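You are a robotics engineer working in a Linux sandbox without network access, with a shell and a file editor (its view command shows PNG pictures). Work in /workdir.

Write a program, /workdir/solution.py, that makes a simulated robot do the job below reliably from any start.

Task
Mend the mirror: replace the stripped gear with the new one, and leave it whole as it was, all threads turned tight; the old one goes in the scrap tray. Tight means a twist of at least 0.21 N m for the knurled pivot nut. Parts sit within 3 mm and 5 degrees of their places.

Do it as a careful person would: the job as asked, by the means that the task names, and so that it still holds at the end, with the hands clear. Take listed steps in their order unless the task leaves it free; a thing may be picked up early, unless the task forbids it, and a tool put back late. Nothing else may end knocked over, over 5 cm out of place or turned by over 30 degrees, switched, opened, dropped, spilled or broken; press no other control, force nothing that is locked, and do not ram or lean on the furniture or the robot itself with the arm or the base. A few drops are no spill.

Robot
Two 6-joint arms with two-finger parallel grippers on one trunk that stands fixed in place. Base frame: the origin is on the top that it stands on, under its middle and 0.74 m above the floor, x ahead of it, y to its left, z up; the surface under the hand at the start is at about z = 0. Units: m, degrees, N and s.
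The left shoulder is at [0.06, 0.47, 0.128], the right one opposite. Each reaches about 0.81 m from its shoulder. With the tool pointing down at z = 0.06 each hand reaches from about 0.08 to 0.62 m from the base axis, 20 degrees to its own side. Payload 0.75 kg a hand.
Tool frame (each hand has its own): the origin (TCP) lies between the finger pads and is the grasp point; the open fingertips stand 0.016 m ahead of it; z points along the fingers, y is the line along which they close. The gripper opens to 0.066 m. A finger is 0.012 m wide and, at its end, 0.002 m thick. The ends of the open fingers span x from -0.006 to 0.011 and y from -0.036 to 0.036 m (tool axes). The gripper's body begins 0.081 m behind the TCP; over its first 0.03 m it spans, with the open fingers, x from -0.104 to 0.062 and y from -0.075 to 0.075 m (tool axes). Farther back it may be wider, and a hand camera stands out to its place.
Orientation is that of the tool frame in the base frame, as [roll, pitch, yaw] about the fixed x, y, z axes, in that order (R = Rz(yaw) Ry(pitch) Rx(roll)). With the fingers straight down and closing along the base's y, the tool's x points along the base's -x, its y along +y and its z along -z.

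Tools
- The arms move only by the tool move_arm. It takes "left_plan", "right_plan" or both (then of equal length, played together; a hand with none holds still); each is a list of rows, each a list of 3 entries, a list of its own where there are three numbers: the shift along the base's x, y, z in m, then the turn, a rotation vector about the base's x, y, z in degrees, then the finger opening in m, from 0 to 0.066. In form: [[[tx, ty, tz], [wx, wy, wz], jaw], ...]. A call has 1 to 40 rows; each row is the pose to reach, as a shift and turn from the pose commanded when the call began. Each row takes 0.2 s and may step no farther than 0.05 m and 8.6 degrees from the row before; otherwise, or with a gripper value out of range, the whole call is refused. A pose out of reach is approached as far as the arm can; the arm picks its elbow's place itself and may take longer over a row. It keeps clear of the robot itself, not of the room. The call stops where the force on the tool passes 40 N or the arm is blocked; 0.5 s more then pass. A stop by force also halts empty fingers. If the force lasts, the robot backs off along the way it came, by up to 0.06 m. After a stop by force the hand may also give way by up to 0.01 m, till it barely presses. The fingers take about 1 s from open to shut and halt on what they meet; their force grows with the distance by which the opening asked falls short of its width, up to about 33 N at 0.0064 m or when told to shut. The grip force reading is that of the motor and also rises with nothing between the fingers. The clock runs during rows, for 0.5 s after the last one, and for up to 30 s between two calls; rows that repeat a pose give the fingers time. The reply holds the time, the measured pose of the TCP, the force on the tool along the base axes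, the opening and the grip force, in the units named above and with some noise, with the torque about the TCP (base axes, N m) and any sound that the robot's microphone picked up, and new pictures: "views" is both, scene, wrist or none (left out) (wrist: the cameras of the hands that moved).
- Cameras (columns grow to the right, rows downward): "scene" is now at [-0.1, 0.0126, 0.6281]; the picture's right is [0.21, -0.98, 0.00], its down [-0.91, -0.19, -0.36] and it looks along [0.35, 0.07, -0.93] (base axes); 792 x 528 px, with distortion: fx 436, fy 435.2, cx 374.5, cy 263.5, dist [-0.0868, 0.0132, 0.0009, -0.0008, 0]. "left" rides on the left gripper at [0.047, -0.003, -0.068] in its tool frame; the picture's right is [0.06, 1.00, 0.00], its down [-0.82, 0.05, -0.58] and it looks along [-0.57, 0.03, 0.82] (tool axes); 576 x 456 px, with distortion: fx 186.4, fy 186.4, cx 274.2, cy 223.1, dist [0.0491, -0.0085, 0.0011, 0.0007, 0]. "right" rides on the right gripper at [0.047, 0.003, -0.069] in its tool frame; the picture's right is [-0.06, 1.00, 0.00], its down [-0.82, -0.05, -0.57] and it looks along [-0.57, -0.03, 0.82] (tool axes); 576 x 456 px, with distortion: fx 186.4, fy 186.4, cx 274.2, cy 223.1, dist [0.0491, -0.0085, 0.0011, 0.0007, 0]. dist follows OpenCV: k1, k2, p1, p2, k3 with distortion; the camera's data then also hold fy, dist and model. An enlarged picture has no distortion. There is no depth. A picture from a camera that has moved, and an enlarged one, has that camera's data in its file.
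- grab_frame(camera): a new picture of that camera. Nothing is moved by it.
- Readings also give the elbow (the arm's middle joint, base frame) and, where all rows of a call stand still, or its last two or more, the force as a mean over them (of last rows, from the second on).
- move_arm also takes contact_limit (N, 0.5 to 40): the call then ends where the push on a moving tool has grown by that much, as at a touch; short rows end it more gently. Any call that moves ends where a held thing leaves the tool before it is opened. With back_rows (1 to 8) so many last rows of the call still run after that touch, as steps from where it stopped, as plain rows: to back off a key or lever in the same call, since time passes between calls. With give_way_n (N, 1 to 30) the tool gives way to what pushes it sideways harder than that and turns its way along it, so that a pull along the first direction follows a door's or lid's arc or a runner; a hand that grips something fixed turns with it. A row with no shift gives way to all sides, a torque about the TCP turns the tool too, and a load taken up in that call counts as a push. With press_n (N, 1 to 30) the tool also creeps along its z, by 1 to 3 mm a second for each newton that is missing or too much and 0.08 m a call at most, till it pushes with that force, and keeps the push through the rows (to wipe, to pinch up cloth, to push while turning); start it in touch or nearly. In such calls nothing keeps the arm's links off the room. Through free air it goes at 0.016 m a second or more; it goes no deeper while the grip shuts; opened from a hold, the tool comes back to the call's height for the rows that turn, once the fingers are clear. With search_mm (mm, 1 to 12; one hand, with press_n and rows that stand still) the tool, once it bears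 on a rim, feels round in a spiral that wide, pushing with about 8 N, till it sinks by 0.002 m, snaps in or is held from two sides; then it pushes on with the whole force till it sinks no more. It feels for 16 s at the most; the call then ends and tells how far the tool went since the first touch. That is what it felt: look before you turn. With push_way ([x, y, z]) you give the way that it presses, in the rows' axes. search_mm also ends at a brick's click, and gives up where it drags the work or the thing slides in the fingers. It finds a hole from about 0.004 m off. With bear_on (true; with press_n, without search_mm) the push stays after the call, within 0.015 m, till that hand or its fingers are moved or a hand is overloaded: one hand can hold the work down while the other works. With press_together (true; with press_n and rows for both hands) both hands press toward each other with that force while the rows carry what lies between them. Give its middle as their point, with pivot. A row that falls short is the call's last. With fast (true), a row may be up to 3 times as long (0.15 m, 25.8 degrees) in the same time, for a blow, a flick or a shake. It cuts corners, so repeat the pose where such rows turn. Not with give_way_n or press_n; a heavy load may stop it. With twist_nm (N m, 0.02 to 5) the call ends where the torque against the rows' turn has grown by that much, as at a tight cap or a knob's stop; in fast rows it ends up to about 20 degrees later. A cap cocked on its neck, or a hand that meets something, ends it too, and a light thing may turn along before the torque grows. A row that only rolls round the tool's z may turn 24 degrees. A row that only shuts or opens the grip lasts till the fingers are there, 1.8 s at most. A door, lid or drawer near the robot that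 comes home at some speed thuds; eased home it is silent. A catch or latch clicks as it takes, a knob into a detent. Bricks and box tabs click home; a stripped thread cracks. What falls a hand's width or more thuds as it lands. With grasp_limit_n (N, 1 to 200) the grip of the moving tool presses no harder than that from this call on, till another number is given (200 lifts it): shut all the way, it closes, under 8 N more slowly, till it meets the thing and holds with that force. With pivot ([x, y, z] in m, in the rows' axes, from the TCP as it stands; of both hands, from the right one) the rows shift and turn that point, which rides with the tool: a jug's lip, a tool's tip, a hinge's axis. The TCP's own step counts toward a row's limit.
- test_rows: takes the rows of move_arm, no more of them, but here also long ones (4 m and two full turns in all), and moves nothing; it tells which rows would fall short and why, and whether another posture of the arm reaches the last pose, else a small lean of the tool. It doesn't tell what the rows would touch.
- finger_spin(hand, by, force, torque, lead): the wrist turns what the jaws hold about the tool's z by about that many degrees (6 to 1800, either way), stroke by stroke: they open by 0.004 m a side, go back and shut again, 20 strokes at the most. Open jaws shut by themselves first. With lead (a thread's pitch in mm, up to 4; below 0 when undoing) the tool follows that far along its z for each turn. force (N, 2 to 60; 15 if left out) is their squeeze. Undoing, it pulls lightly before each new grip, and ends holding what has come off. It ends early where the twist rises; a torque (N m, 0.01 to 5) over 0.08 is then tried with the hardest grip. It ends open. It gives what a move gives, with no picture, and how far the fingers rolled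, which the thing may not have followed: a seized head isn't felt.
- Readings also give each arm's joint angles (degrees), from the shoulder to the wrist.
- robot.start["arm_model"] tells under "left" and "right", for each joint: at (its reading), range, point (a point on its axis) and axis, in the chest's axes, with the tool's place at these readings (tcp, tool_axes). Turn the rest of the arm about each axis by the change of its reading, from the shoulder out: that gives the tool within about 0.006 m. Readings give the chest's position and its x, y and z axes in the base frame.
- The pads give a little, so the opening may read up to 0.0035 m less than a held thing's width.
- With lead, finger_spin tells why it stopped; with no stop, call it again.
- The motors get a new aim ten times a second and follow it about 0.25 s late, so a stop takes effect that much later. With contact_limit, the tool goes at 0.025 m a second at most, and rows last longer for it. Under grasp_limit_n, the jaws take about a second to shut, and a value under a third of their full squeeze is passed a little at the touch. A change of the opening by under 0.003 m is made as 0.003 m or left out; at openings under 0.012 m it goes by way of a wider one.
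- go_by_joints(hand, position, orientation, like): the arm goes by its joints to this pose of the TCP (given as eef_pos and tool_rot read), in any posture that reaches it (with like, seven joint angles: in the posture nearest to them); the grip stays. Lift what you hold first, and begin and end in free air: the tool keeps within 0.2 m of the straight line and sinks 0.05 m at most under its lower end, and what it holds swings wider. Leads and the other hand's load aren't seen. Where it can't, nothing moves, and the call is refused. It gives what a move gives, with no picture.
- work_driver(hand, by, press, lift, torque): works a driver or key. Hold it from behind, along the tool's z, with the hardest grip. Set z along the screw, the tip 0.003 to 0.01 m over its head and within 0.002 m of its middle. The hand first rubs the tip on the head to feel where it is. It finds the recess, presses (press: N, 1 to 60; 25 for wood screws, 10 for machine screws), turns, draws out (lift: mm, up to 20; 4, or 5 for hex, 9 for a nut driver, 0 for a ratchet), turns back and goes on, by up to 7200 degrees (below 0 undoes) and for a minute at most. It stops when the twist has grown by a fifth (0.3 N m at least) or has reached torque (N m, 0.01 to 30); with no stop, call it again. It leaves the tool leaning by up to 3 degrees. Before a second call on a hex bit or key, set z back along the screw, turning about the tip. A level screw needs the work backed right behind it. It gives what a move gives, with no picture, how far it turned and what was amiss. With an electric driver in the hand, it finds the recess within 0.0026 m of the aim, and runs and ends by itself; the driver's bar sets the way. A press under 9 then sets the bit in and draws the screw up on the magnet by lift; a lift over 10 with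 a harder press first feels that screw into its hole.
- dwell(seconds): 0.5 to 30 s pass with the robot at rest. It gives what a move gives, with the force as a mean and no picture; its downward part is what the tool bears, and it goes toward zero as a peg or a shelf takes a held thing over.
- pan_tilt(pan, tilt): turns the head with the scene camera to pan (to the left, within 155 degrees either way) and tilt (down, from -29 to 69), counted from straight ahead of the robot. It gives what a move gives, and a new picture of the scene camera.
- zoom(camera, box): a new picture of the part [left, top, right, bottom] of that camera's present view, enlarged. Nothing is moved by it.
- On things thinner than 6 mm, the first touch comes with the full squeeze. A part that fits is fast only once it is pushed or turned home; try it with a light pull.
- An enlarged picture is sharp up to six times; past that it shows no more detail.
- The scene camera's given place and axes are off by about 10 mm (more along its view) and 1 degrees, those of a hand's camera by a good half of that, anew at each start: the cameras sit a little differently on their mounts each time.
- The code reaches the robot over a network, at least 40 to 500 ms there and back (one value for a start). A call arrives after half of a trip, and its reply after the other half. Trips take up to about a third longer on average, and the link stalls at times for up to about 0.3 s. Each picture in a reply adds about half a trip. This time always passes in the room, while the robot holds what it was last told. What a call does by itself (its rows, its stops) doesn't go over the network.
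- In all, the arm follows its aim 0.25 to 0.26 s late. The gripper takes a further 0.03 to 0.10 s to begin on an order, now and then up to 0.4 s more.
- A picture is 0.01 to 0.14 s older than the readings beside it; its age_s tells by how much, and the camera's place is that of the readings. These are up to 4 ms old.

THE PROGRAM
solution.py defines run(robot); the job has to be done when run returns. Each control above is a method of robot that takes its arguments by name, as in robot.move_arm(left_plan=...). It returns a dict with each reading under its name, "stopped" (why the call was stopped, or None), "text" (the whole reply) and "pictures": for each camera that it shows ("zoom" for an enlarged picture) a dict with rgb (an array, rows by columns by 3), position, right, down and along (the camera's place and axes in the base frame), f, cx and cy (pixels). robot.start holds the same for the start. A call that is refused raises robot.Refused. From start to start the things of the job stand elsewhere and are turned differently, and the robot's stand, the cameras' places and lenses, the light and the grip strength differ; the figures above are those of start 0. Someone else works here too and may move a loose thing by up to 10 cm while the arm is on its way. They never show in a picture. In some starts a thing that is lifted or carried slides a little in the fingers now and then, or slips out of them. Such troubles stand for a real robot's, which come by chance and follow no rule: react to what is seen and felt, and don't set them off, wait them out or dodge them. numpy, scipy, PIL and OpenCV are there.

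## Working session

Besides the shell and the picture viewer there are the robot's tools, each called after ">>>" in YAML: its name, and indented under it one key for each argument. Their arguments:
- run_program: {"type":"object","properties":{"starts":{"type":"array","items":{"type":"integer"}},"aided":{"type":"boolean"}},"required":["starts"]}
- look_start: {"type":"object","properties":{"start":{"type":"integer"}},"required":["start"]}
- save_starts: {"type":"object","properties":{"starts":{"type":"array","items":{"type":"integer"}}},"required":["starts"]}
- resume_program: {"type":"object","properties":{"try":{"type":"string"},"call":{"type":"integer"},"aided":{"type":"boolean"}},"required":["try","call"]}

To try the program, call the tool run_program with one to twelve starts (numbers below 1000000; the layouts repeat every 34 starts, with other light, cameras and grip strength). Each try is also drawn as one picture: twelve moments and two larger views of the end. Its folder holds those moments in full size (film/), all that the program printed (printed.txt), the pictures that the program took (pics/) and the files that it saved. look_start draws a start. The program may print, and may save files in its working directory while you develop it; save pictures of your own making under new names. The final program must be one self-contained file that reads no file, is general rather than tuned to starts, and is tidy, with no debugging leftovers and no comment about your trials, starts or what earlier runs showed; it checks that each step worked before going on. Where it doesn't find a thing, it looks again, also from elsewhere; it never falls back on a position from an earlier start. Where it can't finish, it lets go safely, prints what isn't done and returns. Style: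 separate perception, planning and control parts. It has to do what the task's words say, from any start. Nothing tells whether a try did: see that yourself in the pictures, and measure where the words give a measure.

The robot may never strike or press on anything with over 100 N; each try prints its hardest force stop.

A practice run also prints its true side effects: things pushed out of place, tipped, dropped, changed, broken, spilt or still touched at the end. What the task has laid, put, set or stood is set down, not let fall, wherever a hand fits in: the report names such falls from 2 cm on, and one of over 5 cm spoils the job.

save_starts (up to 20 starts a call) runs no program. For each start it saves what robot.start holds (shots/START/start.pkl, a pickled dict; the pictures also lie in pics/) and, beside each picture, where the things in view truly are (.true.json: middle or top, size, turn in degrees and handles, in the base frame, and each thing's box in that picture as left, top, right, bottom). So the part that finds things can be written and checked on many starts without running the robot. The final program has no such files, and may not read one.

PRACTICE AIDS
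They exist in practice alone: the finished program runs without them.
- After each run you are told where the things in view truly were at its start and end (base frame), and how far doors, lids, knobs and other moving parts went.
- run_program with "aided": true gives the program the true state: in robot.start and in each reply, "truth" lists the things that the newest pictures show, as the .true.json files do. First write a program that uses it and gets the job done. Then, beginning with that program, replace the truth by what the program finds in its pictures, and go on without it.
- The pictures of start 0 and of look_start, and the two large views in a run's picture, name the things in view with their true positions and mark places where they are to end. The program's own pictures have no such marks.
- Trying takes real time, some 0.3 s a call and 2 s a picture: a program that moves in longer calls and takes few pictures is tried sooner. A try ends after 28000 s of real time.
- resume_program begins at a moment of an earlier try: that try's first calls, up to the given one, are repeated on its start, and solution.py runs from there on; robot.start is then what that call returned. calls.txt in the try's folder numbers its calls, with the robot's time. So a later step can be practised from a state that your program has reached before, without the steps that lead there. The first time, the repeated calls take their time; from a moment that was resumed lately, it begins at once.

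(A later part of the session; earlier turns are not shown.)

>>> run_program:
  starts: [216,219,222,224,228,229,230,231,232,233,234,235]

```text
start 216: the program ran to its end; ended at 789 s after 518 calls; force stops 0; side effects: none; picture: runs/046_start216/film.png
truly, at the start (base frame, m): new gear middle [0.046, 0.147, 0.008], turned -4.0 degrees; drive cover middle [0.135, 0.185, 0.101], turned -90.0 degrees; scrap top [0.141, -0.206, 0.004], turned -101.0 degrees; leaflet middle [0.467, 0.255, 0.133], turned -75.0 degrees; scrap tray middle [0.141, -0.206, 0.014], turned -101.0 degrees
truly, at the end (base frame, m): new gear middle [0.135, 0.2, 0.076], turned 54.0 degrees; drive cover middle [0.135, 0.185, 0.101], turned -90.0 degrees; stripped gear middle [0.138, -0.206, 0.012], turned -51.0 degrees; scrap top [0.142, -0.206, 0.004], turned -101.0 degrees; leaflet middle [0.467, 0.255, 0.133], turned -75.0 degrees; scrap tray middle [0.142, -0.206, 0.014], turned -101.0 degrees
The nut holds a twist of 0.34 N m.
The mirror is mended, and the stripped gear lies in the scrap tray.

start 219: the program ran to its end; ended at 916 s after 551 calls; force stops 0; side effects: none; picture: runs/046_start219/film.png
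truly, at the start (base frame, m): new gear middle [0.201, 0.241, 0.008], turned 35.0 degrees; drive cover middle [0.135, -0.015, 0.101], turned -90.0 degrees; scrap top [0.068, -0.271, 0.004], turned -107.0 degrees; leaflet middle [0.428, -0.083, 0.133], turned -74.0 degrees; scrap tray middle [0.068, -0.271, 0.014], turned -107.0 degrees
truly, at the end (base frame, m): new gear middle [0.135, 0.0, 0.076], turned 13.0 degrees; thrust ring middle [0.135, 0.0, 0.088], turned -135.0 degrees; pivot spring middle [0.135, 0.002, 0.105], turned -93.0 degrees; knurled pivot nut middle [0.135, 0.0, 0.124], turned -88.0 degrees; drive cover middle [0.135, -0.015, 0.101], turned -90.0 degrees; stripped gear middle [0.056, -0.309, 0.012], turned -7.0 degrees; scrap top [0.068, -0.271, 0.004], turned -107.0 degrees; scrap tray middle [0.068, -0.271, 0.014], turned -107.0 degrees; parts box middle [0.635, -0.53, 0.035], turned -85.0 degrees
put on the pivot nut [338] TROUBLE the pivot nut is not where it was
Backing off: the pivot nut is not where it was.
put on the pivot nut [354] TROUBLE the pivot nut sits askew in the fingers
Backing off: the pivot nut sits askew in the fingers.
The nut holds a twist of 0.32 N m.
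The mirror is mended, and the stripped gear lies in the scrap tray.

start 222: the program ran to its end; ended at 777 s after 520 calls; force stops 0; side effects: none; picture: runs/046_start222/film.png
truly, at the start (base frame, m): new gear middle [0.18, 0.366, 0.008], turned -35.0 degrees; drive cover middle [0.135, 0.085, 0.101], turned -90.0 degrees; scrap top [0.061, -0.199, 0.004], turned -108.0 degrees; leaflet middle [0.357, 0.126, 0.133], turned -83.0 degrees; parts box middle [0.635, -0.43, 0.035], turned -85.0 degrees
truly, at the end (base frame, m): drive cover middle [0.135, 0.085, 0.101], turned -90.0 degrees; stripped gear middle [0.047, -0.206, 0.012], turned -20.0 degrees; scrap top [0.061, -0.199, 0.004], turned -108.0 degrees; leaflet middle [0.357, 0.126, 0.133], turned -83.0 degrees; scrap tray middle [0.061, -0.199, 0.014], turned -108.0 degrees; parts box middle [0.635, -0.43, 0.035], turned -85.0 degrees
The nut holds a twist of 0.36 N m.
lay the stripped gear in the scrap tray [457] TROUBLE the stripped gear is not where it was
Backing off: the stripped gear is not where it was.
The mirror is mended, and the stripped gear lies in the scrap tray.

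start 224: the program ran to its end; ended at 721 s after 492 calls; force stops 0; side effects: none; picture: runs/046_start224/film.png
truly, at the start (base frame, m): new gear middle [0.315, 0.266, 0.008], turned -85.0 degrees; drive cover middle [0.135, 0.185, 0.101], turned -90.0 degrees; scrap top [0.21, -0.185, 0.004], turned -55.0 degrees; leaflet middle [0.509, 0.2, 0.133], turned -108.0 degrees; scrap tray middle [0.21, -0.185, 0.014], turned -55.0 degrees
truly, at the end (base frame, m): new gear middle [0.135, 0.2, 0.076], turned -136.0 degrees; drive cover middle [0.135, 0.185, 0.101], turned -90.0 degrees; stripped gear middle [0.205, -0.187, 0.012], turned -109.0 degrees; scrap top [0.21, -0.185, 0.004], turned -55.0 degrees; scrap tray middle [0.21, -0.185, 0.014], turned -55.0 degrees; leaflet middle [0.509, 0.2, 0.133], turned -108.0 degrees
The nut holds a twist of 0.38 N m.
The mirror is mended, and the stripped gear lies in the scrap tray.

start 228: the program ran to its end; ended at 775 s after 513 calls; force stops 0; side effects: none; picture: runs/046_start228/film.png
truly, at the start (base frame, m): new gear middle [0.006, -0.153, 0.008], turned 166.0 degrees; drive cover middle [0.165, -0.085, 0.101], turned 90.0 degrees; scrap top [0.25, 0.17, 0.004], turned 80.0 degrees; scrap tray middle [0.25, 0.17, 0.014], turned 80.0 degrees
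truly, at the end (base frame, m): drive cover middle [0.165, -0.085, 0.101], turned 90.0 degrees; stripped gear middle [0.268, 0.177, 0.012], turned 13.0 degrees; scrap top [0.25, 0.17, 0.004], turned 80.0 degrees; scrap tray middle [0.25, 0.17, 0.014], turned 80.0 degrees
take off the stripped gear [170] TROUBLE the stripped gear slipped from the fingers
Backing off: the stripped gear slipped from the fingers.
The nut holds a twist of 0.32 N m.
The mirror is mended, and the stripped gear lies in the scrap tray.

start 229: the program ran to its end; ended at 784 s after 471 calls; force stops 0; side effects: none; picture: runs/046_start229/film.png
truly, at the start (base frame, m): new gear middle [0.23, -0.104, 0.008], turned 128.0 degrees; drive cover middle [0.115, -0.185, 0.101], turned 90.0 degrees; scrap top [0.17, 0.202, 0.004], turned 126.0 degrees; scrap tray middle [0.17, 0.202, 0.014], turned 126.0 degrees
truly, at the end (base frame, m): drive cover middle [0.115, -0.185, 0.101], turned 90.0 degrees; stripped gear middle [0.173, 0.202, 0.012], turned -114.0 degrees; scrap top [0.17, 0.202, 0.004], turned 126.0 degrees; scrap tray middle [0.17, 0.202, 0.014], turned 126.0 degrees
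The nut holds a twist of 0.32 N m.
The mirror is mended, and the stripped gear lies in the scrap tray.

start 230: the program ran to its end; ended at 856 s after 533 calls; force stops 0; side effects: none; picture: runs/046_start230/film.png
truly, at the start (base frame, m): new gear middle [0.006, 0.111, 0.008], turned 0.0 degrees; drive cover middle [0.135, 0.085, 0.101], turned -90.0 degrees; scrap top [0.137, -0.23, 0.004], turned -52.0 degrees; leaflet middle [0.397, -0.011, 0.133], turned -110.0 degrees; scrap tray middle [0.137, -0.23, 0.014], turned -52.0 degrees; parts box middle [0.635, -0.43, 0.035], turned -85.0 degrees
truly, at the end (base frame, m): drive cover middle [0.135, 0.085, 0.101], turned -90.0 degrees; stripped gear middle [0.132, -0.246, 0.012], turned 130.0 degrees; scrap top [0.137, -0.23, 0.004], turned -52.0 degrees; scrap tray middle [0.137, -0.23, 0.014], turned -52.0 degrees; parts box middle [0.635, -0.43, 0.035], turned -85.0 degrees
The nut holds a twist of 0.41 N m.
The mirror is mended, and the stripped gear lies in the scrap tray.

start 231: the program ran to its end; ended at 479 s after 284 calls; force stops 0; side effects: none; picture: runs/046_start231/film.png
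truly, at the start (base frame, m): new gear middle [0.225, 0.225, 0.008], turned -85.0 degrees; drive cover middle [0.135, 0.185, 0.101], turned -90.0 degrees; scrap top [0.173, -0.156, 0.004], turned -66.0 degrees; leaflet middle [0.403, 0.212, 0.133], turned -79.0 degrees
truly, at the end (base frame, m): new gear middle [0.135, 0.2, 0.076], turned -166.0 degrees; thrust ring middle [0.248, 0.004, 0.005], turned -58.0 degrees; pivot spring middle [0.0, 0.303, 0.012], turned -105.0 degrees; knurled pivot nut middle [0.289, -0.034, 0.007], turned -123.0 degrees; drive cover middle [-0.019, 0.198, 0.039], turned -105.0 degrees; stripped gear middle [0.331, -0.108, 0.008], turned -56.0 degrees; scrap top [0.173, -0.156, 0.004], turned -66.0 degrees; leaflet middle [0.403, 0.212, 0.133], turned -79.0 degrees; scrap tray middle [0.173, -0.156, 0.014], turned -66.0 degrees
put on the thrust ring [245] TROUBLE there is no room on the table for the thrust ring
Backing off: there is no room on the table for the thrust ring.
put on the thrust ring [248] TROUBLE there is no room on the table for the thrust ring
Backing off: there is no room on the table for the thrust ring.
put on the thrust ring [251] TROUBLE there is no room on the table for the thrust ring
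Backing off: there is no room on the table for the thrust ring.
put on the thrust ring [254] TROUBLE there is no room on the table for the thrust ring
Backing off: there is no room on the table for the thrust ring.
put on the thrust ring [257] TROUBLE there is no room on the table for the thrust ring
Backing off: there is no room on the table for the thrust ring.
put on the thrust ring [260] TROUBLE there is no room on the table for the thrust ring
Backing off: there is no room on the table for the thrust ring.
put on the thrust ring [263] TROUBLE there is no room on the table for the thrust ring
Backing off: there is no room on the table for the thrust ring.
put on the thrust ring [266] TROUBLE there is no room on the table for the thrust ring
Backing off: there is no room on the table for the thrust ring.
Stopped: there is no room on the table for the thrust ring. Not done: put on the thrust ring; put on the pivot spring; put on the pivot nut; put on the drive cover; lay the stripped gear in the scrap tray; clear the hands.

start 232: the program ran to its end; ended at 892 s after 608 calls; force stops 0; side effects: none; picture: runs/046_start232/film.png
truly, at the start (base frame, m): new gear middle [0.099, 0.347, 0.008], turned -139.0 degrees; drive cover middle [0.135, 0.185, 0.101], turned -90.0 degrees; scrap top [0.073, -0.218, 0.004], turned -60.0 degrees; leaflet middle [0.39, 0.318, 0.133], turned -101.0 degrees
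truly, at the end (base frame, m): thrust ring middle [0.135, 0.2, 0.088], turned -65.0 degrees; drive cover middle [0.135, 0.185, 0.101], turned -90.0 degrees; stripped gear middle [0.064, -0.217, 0.012], turned -125.0 degrees; scrap top [0.073, -0.218, 0.004], turned -60.0 degrees; leaflet middle [0.39, 0.318, 0.133], turned -101.0 degrees; scrap tray middle [0.073, -0.218, 0.014], turned -60.0 degrees
put on the new gear [186] TROUBLE no hand can get at the new gear
Backing off: no hand can get at the new gear.
put on the new gear [213] TROUBLE the new gear slipped from the fingers
Backing off: the new gear slipped from the fingers.
put on the thrust ring [333] TROUBLE the thrust ring is not where it was
Backing off: the thrust ring is not where it was.
The nut holds a twist of 0.33 N m.
The mirror is mended, and the stripped gear lies in the scrap tray.

start 233: the program ran to its end; ended at 731 s after 523 calls; force stops 0; side effects: none; picture: runs/046_start233/film.png
truly, at the start (base frame, m): new gear middle [0.034, 0.33, 0.008], turned 11.0 degrees; drive cover middle [0.135, 0.185, 0.101], turned -90.0 degrees; scrap top [0.017, -0.163, 0.004], turned -80.0 degrees; leaflet middle [0.355, 0.103, 0.133], turned -103.0 degrees
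truly, at the end (base frame, m): new gear middle [0.135, 0.2, 0.076], turned 51.0 degrees; thrust ring middle [0.135, 0.2, 0.088], turned -98.0 degrees; knurled pivot nut middle [0.135, 0.2, 0.124], turned -171.0 degrees; drive cover middle [0.135, 0.185, 0.101], turned -90.0 degrees; stripped gear middle [0.016, -0.16, 0.012], turned -163.0 degrees; scrap top [0.017, -0.163, 0.004], turned -80.0 degrees; leaflet middle [0.355, 0.103, 0.133], turned -103.0 degrees
put on the new gear [185] TROUBLE the new gear is not where it was
Backing off: the new gear is not where it was.
put on the new gear [200] TROUBLE the new gear slipped from the fingers
Backing off: the new gear slipped from the fingers.
The nut holds a twist of 0.34 N m.
The mirror is mended, and the stripped gear lies in the scrap tray.

start 234: the program ran to its end; ended at 812 s after 561 calls; force stops 0; side effects: none; picture: runs/046_start234/film.png
truly, at the start (base frame, m): new gear middle [0.145, -0.33, 0.008], turned 97.0 degrees; drive cover middle [0.115, -0.135, 0.101], turned 90.0 degrees; scrap top [0.182, 0.24, 0.004], turned 111.0 degrees; scrap tray middle [0.182, 0.24, 0.014], turned 111.0 degrees
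truly, at the end (base frame, m): drive cover middle [0.115, -0.135, 0.101], turned 90.0 degrees; stripped gear middle [0.179, 0.238, 0.012], turned 149.0 degrees; scrap top [0.182, 0.24, 0.004], turned 111.0 degrees; scrap tray middle [0.182, 0.24, 0.014], turned 111.0 degrees
The nut holds a twist of 0.33 N m.
put on the drive cover [460] TROUBLE the drive cover sits askew in the fingers
Backing off: the drive cover sits askew in the fingers.
lay the stripped gear in the scrap tray [523] TROUBLE the stripped gear is not where it was
Backing off: the stripped gear is not where it was.
The mirror is mended, and the stripped gear lies in the scrap tray.

start 235: the program ran to its end; ended at 863 s after 501 calls; force stops 0; side effects: none; picture: runs/046_start235/film.png
truly, at the start (base frame, m): new gear middle [0.22, 0.241, 0.008], turned 173.0 degrees; drive cover middle [0.135, 0.185, 0.101], turned -90.0 degrees; scrap top [0.125, -0.157, 0.004], turned -101.0 degrees; leaflet middle [0.416, 0.163, 0.133], turned -73.0 degrees
truly, at the end (base frame, m): new gear middle [0.135, 0.2, 0.076], turned -125.0 degrees; drive cover middle [0.135, 0.185, 0.101], turned -90.0 degrees; stripped gear middle [0.126, -0.165, 0.012], turned -5.0 degrees; scrap top [0.125, -0.157, 0.004], turned -101.0 degrees; leaflet middle [0.416, 0.163, 0.133], turned -73.0 degrees; scrap tray middle [0.125, -0.157, 0.014], turned -101.0 degrees
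The nut holds a twist of 0.33 N m.
The mirror is mended, and the stripped gear lies in the scrap tray.
```

```bash
cd /workdir; grep -v -E "feel|stroke" runs/046_start231/notes.txt | tail -60 | cut -c1-170; cat src/d2_plans.py
```

```text
== take off the pivot spring call 118 t 195.5
[121] sight post  0.82/568 [-0.2  0.   0. ] deg [-0.1 -0.2 -0. ] mm
[126] load pivot spring 0.67/116 [ 0.9 -1.7  0.4] deg [-1.3 -0.2  0. ] mm
[127] spot tray 0.9668
[130] load pivot spring 0.73/118 [-1.1 -0.5 -0.7] deg [-1.2  0.5  1.2] mm
[137] rest pivot spring 0.0003
== take off the thrust ring call 140 t 226.9
[143] sight post  0.81/611 [ 0.1  0.  -0. ] deg [ 0.2 -0.1 -0.2] mm
[143] on post thrust ring 1.1709 0.0000
[148] load thrust ring 0.71/164 [-0.  -0.5 -0. ] deg [-0.8  0.  -0.4] mm
[149] spot tray 0.9667
[151] load thrust ring 0.73/165 [0.2 0.3 0. ] deg [ 0.  -0.  -0.1] mm
[158] rest thrust ring 0.0027
== take off the stripped gear call 161 t 263.8
[164] sight post  0.82/607 [ 0.  -0.1 -0. ] deg [ 0.2 -0.   0.2] mm
[164] on post stripped gear 1.0713 0.0000
[169] load stripped gear 0.81/127 [ 0.2 -0.1 -5.4] deg [-1.2  0.   0.1] mm
[170] spot tray 0.9668
[172] load stripped gear 0.81/127 [-0.   0.1  0.1] deg [ 0.1 -0.  -0. ] mm
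[180] rest stripped gear 0.0020
== put on the new gear call 183 t 307.2
[185] find new gear 0.95/144 [-0.  -0.  -0.2] deg [0.4 2.7 1.6] mm
[187] find new gear 0.97/144 [ 0.  -0.   0.2] deg [ 0.6 -1.2  0.3] mm
[194] load new gear 0.89/128 [-0.4  0.3 -0.5] deg [-0.1  0.  -0.1] mm
[194] square [-0.3 -0.1 -0. ] deg [-0.9  0.4 -1. ] mm
[196] load new gear 0.95/128 [ 0.1  1.8 -3.5] deg [-0.6  0.   1.8] mm
[196] square [-0.8 -1.8 -0. ] deg [-2.2  0.8  0.8] mm
[227] fed -0.4000 19.3000 [-0.3 -0.1 -0. ] deg [ 0.5 -1.1 -0. ] mm
[233] sight post  0.85/615 [ 0.1  0.1 -0. ] deg [-0.3  0.3 -0.3] mm
[233] on post new gear 1.3877 0.0000
== put on the thrust ring call 233 t 367.3
[236] find thrust ring 0.74/197 [-0.  0. -0.] deg [-1.3 -0.2  2.9] mm
[238] find thrust ring 0.69/196 [-0. -0.  0.] deg [ 1.2 -1.1 -0.3] mm
[244] load thrust ring 0.78/157 [ 0.1 -0.4 -1. ] deg [-0.3 -0.   0.1] mm
[245] spot tray 0.9669
[245] TROUBLE there is no room on the table for the thrust ring
[247] square [-28.6  -7.7   0.2] deg [-1.7  6.3  0.1] mm
[248] spot tray 0.9670
[248] TROUBLE there is no room on the table for the thrust ring
[250] square [-28.6  -7.7   0.2] deg [-1.7  6.3  0.1] mm
[251] spot tray 0.9667
[251] TROUBLE there is no room on the table for the thrust ring
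[253] square [-28.6  -7.7   0.2] deg [-1.7  6.3  0.1] mm
[254] spot tray 0.9670
[254] TROUBLE there is no room on the table for the thrust ring
[256] square [-28.6  -7.7   0.2] deg [-1.7  6.3  0.1] mm
[257] spot tray 0.9667
[257] TROUBLE there is no room on the table for the thrust ring
[259] square [-28.6  -7.7   0.2] deg [-1.7  6.3  0.1] mm
[260] spot tray 0.9670
[260] TROUBLE there is no room on the table for the thrust ring
[262] square [-28.6  -7.7   0.2] deg [-1.7  6.3  0.1] mm
[263] spot tray 0.9667
[263] TROUBLE there is no room on the table for the thrust ring
[265] square [-28.6  -7.7   0.2] deg [-1.7  6.3  0.1] mm
[266] spot tray 0.9667
[266] TROUBLE there is no room on the table for the thrust ring
[269] spot tray 0.9671
[271] load thrust ring 0.75/159 [-0.1 -0.1  0.6] deg [-0.   0.1  0.1] mm
[280] rest thrust ring 0.0029


class Bench:
    """What is known of the bench: the mirror, the tray, other things, and where the parts are."""

    def __init__(self):
        self.mirror = None
        self.tray = None
        self.clutter = []
        self.edge = None
        self.table = np.zeros(len(WORK_AREA), int)
        self.mounted = [OLD_GEAR, RING, SPRING, NUT, COVER]
        self.lying = {}
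        self.last_seen = {}
        self.shunned = []

    def lose(self, part):
        """Note that a part is no longer known to be where it was."""
        if part in self.lying:
            self.last_seen[part] = self.lying.pop(part)
        if part in self.mounted:
            self.mounted.remove(part)
            self.last_seen[part] = self.mirror @ part.mounted

    def find(self, part, frame):
        """Note where a part lies. The cover looks the same when turned by half; it is taken to have turned least."""
        if part is COVER and part in self.last_seen:
            frame = min(frame, frame @ upright([0, 0, 0], np.pi),
                        key=lambda option: length(difference(option, self.last_seen[part])[:3]))
        self.lying[part] = frame

    def note_table(self, seen):
        """Take in where a view shows the table to be bare; at and beyond its edge, no place is."""
        self.table = np.where(seen == 0, self.table, seen)
        if self.edge is not None:
            self.table[place(inverse(self.edge), WORK_AREA)[:, 0] > -0.032] = -1

    def over_drive(self, frame):
        return length((frame - self.mirror)[:2, 3]) < 0.06

    def is_in_mirror(self, point):
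        return any(solid.moved(self.mirror).distance(point) < 0 for solid in MIRROR_BODY)

    def free_spots(self):
        """Places that lie among those seen to be bare table, and where nothing unknown showed."""
        bare = WORK_AREA[self.table > 0, :2]
        if len(bare) < 50:
            raise Trouble("too little of the table is to be seen")
        free = (self.table >= 0) & (Delaunay(bare).find_simplex(WORK_AREA[:, :2], tol=1e-6) >= 0)
        for spot in self.shunned:
            free &= np.linalg.norm(WORK_AREA - spot, axis=1) > 0.05
        return WORK_AREA[free]

    def in_tray(self, frame):
        if self.tray is None:
            return False
        return bool(np.all(abs(place(inverse(self.tray), frame[:3, 3])) < TRAY.half - [0.012, 0.012, 0.0]))

    def spot_under(self, point):
        """The place on the table, the tray's floor or the mirror that lies under a point."""
        floors = [PLATE.moved(self.mirror)]
        if COVER in self.mounted:
            floors.append(COVER.body.moved(self.mirror @ COVER.mounted))
        if self.tray is not None:
            floors.append(TRAY_BOTTOM.moved(self.tray))
        under = [floor.top for floor in floors if np.all(abs(place(inverse(floor.frame), point)) < floor.half + UP)]
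        return np.r_[point[:2], max(under, default=0.0)]

    def standing(self, part, frame):
        """The pose at which a part that is let go at this one comes to rest."""
        return part.resting(self.spot_under(place(frame, part.middle)), squared(frame))

    def obstacles(self, taken=None, ignored=None):
        """The solids to keep clear of. With a part to be taken, that and all below it is left out."""
        solids = [*ROBOT_BODY, *self.clutter]
        solids += [solid.moved(self.mirror) for solid in MIRROR_BODY]
        solids += [part.body.moved(self.mirror @ part.mounted) for part in self.mounted if part is not taken]
        solids += [part.body.moved(frame) for part, frame in self.lying.items() if part not in (taken, ignored)]
        if self.tray is not None:
            solids += [wall.moved(self.tray) for wall in TRAY_WALLS]
        floor = taken.heights(self.lying[taken])[0] if taken in self.lying else 0.0
        return [solid for solid in solids if floor < 0.006 or solid.top > floor + 0.008]


AMPLE_ROOM = 0.03


def clearances(chain, postures, shape, solids):
    """Room round the arm, and round the shape at its tool, in each posture; -1 where it is out of range."""
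    elbows, wrists, tools = map(np.array, zip(*map(chain.links, postures)))
    hand = shape @ tools[:, :3, :3].transpose(0, 2, 1) + tools[:, None, :3, 3]
    share = np.linspace(0, 1, 8)[:, None]
    arm = np.concatenate([elbows[:, None] + share * (wrists - elbows)[:, None],
                          wrists[:, None] + share[::3] * 0.08 * tools[:, None, :3, 2]], 1)
    room = np.minimum(AMPLE_ROOM, hand[:, shape[:, 2] < -0.055, 2].min(1))
    for solid in solids:
        room = np.minimum(room, solid.distance(arm).min(1) - ARM_RADIUS)
        near = solid.distance(tools[:, :3, 3]) < 0.22
        if near.any():
            room[near] = np.minimum(room[near], solid.distance(hand[near]).min(1))
    peaks = np.vstack([np.c_[solid.core, np.full(len(solid.core), solid.bevel)] for solid in solids])
    peaks = peaks[peaks[:, 2] > 0.02]
    in_tool = (peaks[:, :3] - tools[:, None, :3, 3]) @ tools[:, :3, :3]
    for block in HAND_BODY:
        room = np.minimum(room, (block.distance(in_tool) - peaks[:, 3]).min(1))
    return np.where([chain.allows(joints) for joints in postures], room, -1.0)


def lifted(chain, tool, height, reach=1.0):
    """The tool raised to a height, and drawn in toward the shoulder as far as the arm needs."""
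    tool = raised(tool, max(0.0, height - tool[2, 3]))
    wrist = tool[:3, 3] - chain.HAND * tool[:3, 2] - chain.shoulder
    out = np.hypot(*wrist[:2])
    most = min(reach, np.sqrt(max(0.01, 0.595**2 - wrist[2] ** 2)))
    return shifted(tool, wrist * [1, 1, 0] * min(0.0, most / out - 1))


def plan_view(chain, position, heading, shape, solids):
    """A pose with the fingers down, at or near a position, that the arm reaches with room to spare."""
    across = np.arange(-0.06, 0.061, 0.02)
    for shift in sorted(grid(across, across, np.arange(0.0, 0.13, 0.02)), key=lambda step: length(step * [2, 2, 1])):
        tool = lifted(chain, hanging(position + shift, heading), position[2] + shift[2])
        if clearances(chain, [chain.joints(tool)], shape, solids)[0] > 0.025:
            return tool
    raise NoRoom("there is no room for the hand to look from")


def plan_side_view(chain, mirror):
    """The nearest place over the table beside the mirror's head that the arm on that side reaches."""
    aside = 0.13 * np.sign(mirror[:2, 1] @ mirror[:2, 3])
    places = place(mirror, grid(np.arange(0.0, 0.5, 0.02), [aside], [0.28]))
    return places[np.argmax(np.linalg.norm((places - chain.shoulder)[:, :2], axis=1) < 0.47)]


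def route(chain, start, goal, shape, solids, lowest):
    """The lowest and straightest way from one tool pose to another that keeps well clear of things."""
    best = (-np.inf, None)
    detours = np.array([0, 10, -10, 20, -20]) * DEG
    heights = [height for height in (0.07, 0.10, 0.13, 0.16, 0.19, 0.22, 0.26, 0.32, 0.38) if height >= lowest]
    for detour, height, reach in product(detours, heights, (1.0, 0.33, 0.27)):
        first, last = lifted(chain, start, height, reach), lifted(chain, goal, height, reach)
        path = np.vstack([straight_path(chain, start, first), swing_path(chain, first, last, detour),
                          straight_path(chain, last, goal)])
        room = clearances(chain, path, shape, solids)
        way = np.array([chain.tool(joints)[:3, 3] for joints in path])
        wanted = np.minimum(*(room[end] + 0.2 * np.linalg.norm(way - way[end], axis=1) for end in (0, -1)))
        spare = (room - np.minimum(wanted, 0.025)).min() - 0.01 * abs(detour)
        if spare > -0.003 - 0.01 * abs(detour) and room[-1] > 0:
            return path
        if room.min() > min(0.004, room[0] - 0.001, max(0.001, room[-1]) - 0.001) and spare > best[0]:
            best = (spare, path)
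    if best[1] is None:
        raise NoRoom("there is no clear way for the arm")
    return best[1]


def tool_on(part, heading, lean=0.0, off_centre=0.0):
    """The tool's pose, in a part's frame, when it grips the part."""
    pinch = 0.004
    axes = about_z(heading) @ about_y(lean) @ np.diag([1.0, -1.0, -1.0])
    off_axis = off_centre + (0.0 if part is NUT else 0.002)
    return pose([0, 0, part.grip_height + pinch], axes) @ pose([-off_axis, 0, pinch - TIP_AHEAD])


@dataclass
class Choice:
    """A tool pose with the room that the arm has in it and on the way down to it."""
    tool: np.ndarray
    room: float
    merit: float


LEAST_ROOM, FAIR_ROOM, GOOD_ROOM = 0.004, 0.008, 0.015
UPRIGHT_ONLY = (0.0,)
ANY_LEAN = np.array([0, -8, 8, -16, 16, -24, 24, -30, 30]) * DEG
HEADINGS = np.arange(-180, 180, 15) * DEG


@dataclass(frozen=True, eq=False)
class Manner:
    """The freedom that a hand has in taking an upright part."""
    headings: np.ndarray
    leans: np.ndarray
    off_centre: tuple = (0.0,)


SQUARELY = Manner(HEADINGS, UPRIGHT_ONLY)
LEANING = Manner(HEADINGS, ANY_LEAN)
ANYHOW = Manner(np.arange(-180, 180, 5) * DEG, ANY_LEAN, (0.0, 0.005, -0.005))


def ranked(choices):
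    return sorted(choices, key=lambda choice: -choice.merit)


def rank_tools(chain, tools, shape, solids, drawbacks=0.0):
    """Several poses for the same purpose, the roomiest and least awkward first."""
    tools = np.array(tools)
    postures = np.array([chain.joints(tool) for tool in tools])
    room = clearances(chain, postures, shape, solids)
    for rise in (0.03, 0.06, 0.10, 0.15):
        open_ = np.flatnonzero(room > 0)
        if len(open_):
            above = [chain.joints(lifted(chain, tools[k], tools[k, 2, 3] + rise)) for k in open_]
            room[open_] = np.minimum(room[open_], clearances(chain, above, shape, solids))
    stretched = np.maximum(0.0, 50 * DEG - postures[:, 2])
    leans = np.array([tilt_of(tool) for tool in tools])
    awkward = 0.012 * leans + 0.0015 * postures[:, 5] ** 2 + 0.015 * stretched + drawbacks
    merits = np.where(room < LEAST_ROOM, room - 1 - 0.1 * awkward, np.sqrt(abs(room) * AMPLE_ROOM) - awkward)
    return ranked(map(Choice, tools, room, merits))


def turning_grasps(cover):
    """Tool poses at a cover that has fallen over, from which it can be turned a quarter toward upright.

    On its broad side it is too wide for the fingers, so they pinch an end wall through the opening.
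    """
    def tool_at(position, way, camera_side):
        closing = camera_side * unit(np.cross(way, UP))
        return pose(position, np.c_[np.cross(closing, way), closing, way])

    along, top, leans = cover[:3, 0], cover[:3, 2], np.array([38, 45, 52]) * DEG
    if plumb_axis(cover)[0] == 1:
        tips = [cover[:3, 3] + 0.012 * top - 0.012 * UP + side * 0.042 * along for side in (-1, 1)]
        ways = [np.sin(lean) * top - np.cos(lean) * UP for lean in leans + 3 * DEG]
        return [tool_at(tip - TIP_AHEAD * way, way, side) for tip, way, side in product(tips, ways, (-1, 1))]
    next_ups = [top] if plumb_axis(cover)[0] == 0 else [along, -along]
    ways = [-np.sin(lean) * next_up - np.cos(lean) * UP for next_up in next_ups for lean in leans]
    return [tool_at(place(cover, COVER.middle) - 0.014 * way, way, side) for way, side in product(ways, (-1, 1))]


def run_up(part, frame, tool):
    """The tool's own shift to where it comes down, to go on along its axis from there to a grasp."""
    return pose([0, 0, -0.035 if part.is_pinched(inverse(tool) @ frame) else 0.0])


def plan_grasps(chain, part, frame, solids, manner=SQUARELY):
    """Ways to take a part at this pose. Upright, the cover is taken the way it goes back on."""
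    if is_upright(frame):
        headings = manner.headings if part is not COVER else [np.pi] if manner is SQUARELY else [0.0, np.pi]
        tools = [frame @ tool_on(part, *way) for way in product(headings, manner.leans, manner.off_centre)]
    elif manner is SQUARELY:
        return []
    elif part is COVER:
        tools = turning_grasps(frame)
    else:
        tools = [end @ tool_on(part, np.arctan2(end[2, 1], end[2, 0]) + swivel, lean * DEG * np.cos(swivel))
                 for end in (frame, frame @ part.flip) for lean in (55, 65) for swivel in (0.0, np.pi)]
    shape = hand_points(part.opening, 2 * part.radius)
    if part.is_pinched(inverse(tools[0]) @ frame):
        shape = np.vstack([shape, place(run_up(part, frame, tools[0]), shape)])
    return rank_tools(chain, tools, shape, solids)


def find_blocker(bench, chain, part):
    """A loose part that leaves the hand too little room at another one, or None."""
    def room(ignored):
        return plan_grasps(chain, part, bench.lying[part], bench.obstacles(part, ignored), LEANING)[0].room

    present = room(None)
    if present < FAIR_ROOM:
        blocker = max((other for other in bench.lying if other is not part), key=room, default=None)
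        if room(blocker) > max(present + 0.002, LEAST_ROOM):
            return blocker
    return None


def loaded_shape(part, grip, gap):
    return np.vstack([hand_points(gap), place(grip, part.points)])


def plan_releases(chain, part, grip, position, solids, tips=UPRIGHT_ONLY):
    """Ways to stand a held part at a position, as near upright as the grip allows; tipped, it lands on its edge."""
    stance = next((axes for axes in part.stances if axes[2] @ grip[2, :3] < -0.3), np.eye(3))
    held = part.resting(np.zeros(3), stance) @ inverse(grip)
    held = upright([0, 0, 0], -heading_of(held)) @ held
    tools = [pose(position + part.radius * abs(np.sin(tip)) * UP, about_z(heading) @ about_y(tip)) @ held
             for tip in tips for heading in HEADINGS]
    drawbacks = np.repeat(0.02 * np.abs(tips), len(HEADINGS))
    return rank_tools(chain, tools, loaded_shape(part, grip, part.parting), solids, drawbacks)


def parking_spots(bench, part, chains):
    """Places for a part on the table, best first: in easy reach, with room all round, and not at the table's edge."""
    spots = bench.free_spots()
    apart = np.min([solid.distance(spots + 0.01 * UP) for solid in bench.obstacles()], 0) - part.body.half[0]
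    crowding = np.maximum(0, 0.045 - apart)
    for other, frame in bench.lying.items():
        wanted = (0.15 if COVER in (part, other) else 0.10) + (0.0 if is_upright(frame) else 0.08)
        crowding = np.maximum(crowding, wanted - np.linalg.norm(spots - frame[:3, 3] * [1, 1, 0], axis=1))
    to_edge = np.linalg.norm(spots[:, None] - WORK_AREA[bench.table < 0], axis=2).min(1, initial=1.0)
    to_head = HEAD.moved(bench.mirror).distance(spots + 0.1 * UP)
    reaches = [np.linalg.norm((spots - chain.shoulder)[:, :2], axis=1) for chain in chains]
    costs = (np.linalg.norm(spots - bench.mirror[:3, 3], axis=1) + 6 * crowding
             + 4 * np.maximum(0, 0.08 - to_edge) + 3 * np.maximum(0, 0.13 - to_head)
             + sum(np.maximum(0, reach - 0.3) + 2 * np.maximum(0, reach - 0.52) for reach in reaches))
    usable = np.flatnonzero((apart > 0.015) & (np.maximum(*reaches) < 0.70))
    return spots[usable[np.argsort(costs[usable])]]


def plan_parking(bench, chain, part, grip, taker=None, manner=SQUARELY):
    """Where to stand a held part on the table, so that the arm or another one can take it again."""
    solids = [solid.grown(0.012) if solid in ROBOT_BODY else solid for solid in bench.obstacles()]
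    spots, best = parking_spots(bench, part, (chain, taker or chain))[:80], None
    for tips in (UPRIGHT_ONLY, ANY_LEAN) if taker is not None and part is not COVER else (UPRIGHT_ONLY,):
        for spot in spots:
            choice = plan_releases(chain, part, grip, spot, solids, tips)[0]
            if taker is not None and choice.room > LEAST_ROOM:
                frame = bench.standing(part, choice.tool @ grip)
                taken = plan_grasps(taker, part, frame, solids, manner if is_upright(frame) else LEANING)[0]
                choice = Choice(choice.tool, min(choice.room, taken.room), min(choice.merit, taken.merit))
            if best is None or choice.merit > best.merit + 0.002:
                best = choice
            if best.merit > 0.024:
                break
        if best is not None and best.room > GOOD_ROOM:
            break
    if best is None:
        raise Trouble(f"there is no room on the table for the {part.name}")
    return best


def plan_handover_on_cover(bench, chain, part, grip, taker):
    """How to stand a held part on the mounted cover, for another arm to take it from there."""
    top = COVER.seat + COVER.height
    solids, choices = [solid for solid in bench.obstacles() if solid.top > top + 0.008], []
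    for along in (0.0, 0.009, 0.018):
        spot = bench.spot_under(place(bench.mirror @ COVER.mounted, [along, 0, 0]))
        given = plan_releases(chain, part, grip, spot, solids)[0]
        taken = plan_grasps(taker, part, upright(spot), solids, LEANING)[0]
        choices.append(Choice(given.tool, min(given.room, taken.room), min(given.merit, taken.merit) - 0.1 * along))
    return ranked(choices)[0]


def plan_scrapping(bench, chain, part, grip):
    """Ways to lay a held part in the tray: level and in the middle, where there is room for that."""
    spots = place(bench.tray, grid(np.linspace(-0.033, 0.033, 7), np.linspace(-0.018, 0.018, 5), [TRAY_FLOOR]))
    solids = bench.obstacles()
    return ranked(choice for spot in spots for choice in plan_releases(chain, part, grip, spot, solids, ANY_LEAN))


def plan_strokes(chain, tool, solids):
    """The widest range of roll angles, up to a good half turn, that the hand can sweep at a pose."""
    rolls = np.arange(-160, 161, 10) * DEG
    postures = np.tile(chain.joints(tool), (len(rolls), 1))
    postures[:, 5] = rolls
    room = clearances(chain, postures, hand_points(WIDE_OPEN), solids)
    for free in (room > 0.012, room > LEAST_ROOM):
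        low = high = int(abs(rolls - chain.joints(tool)[5]).argmin())
        for _ in range(len(rolls)):
            low -= int(high - low < 22 and low > 0 and free[low - 1])
            high += int(high - low < 22 and high < len(rolls) - 1 and free[high + 1])
        if high - low >= 5:
            return rolls[low], rolls[high]
    raise Trouble("there is no room to turn the nut")
```

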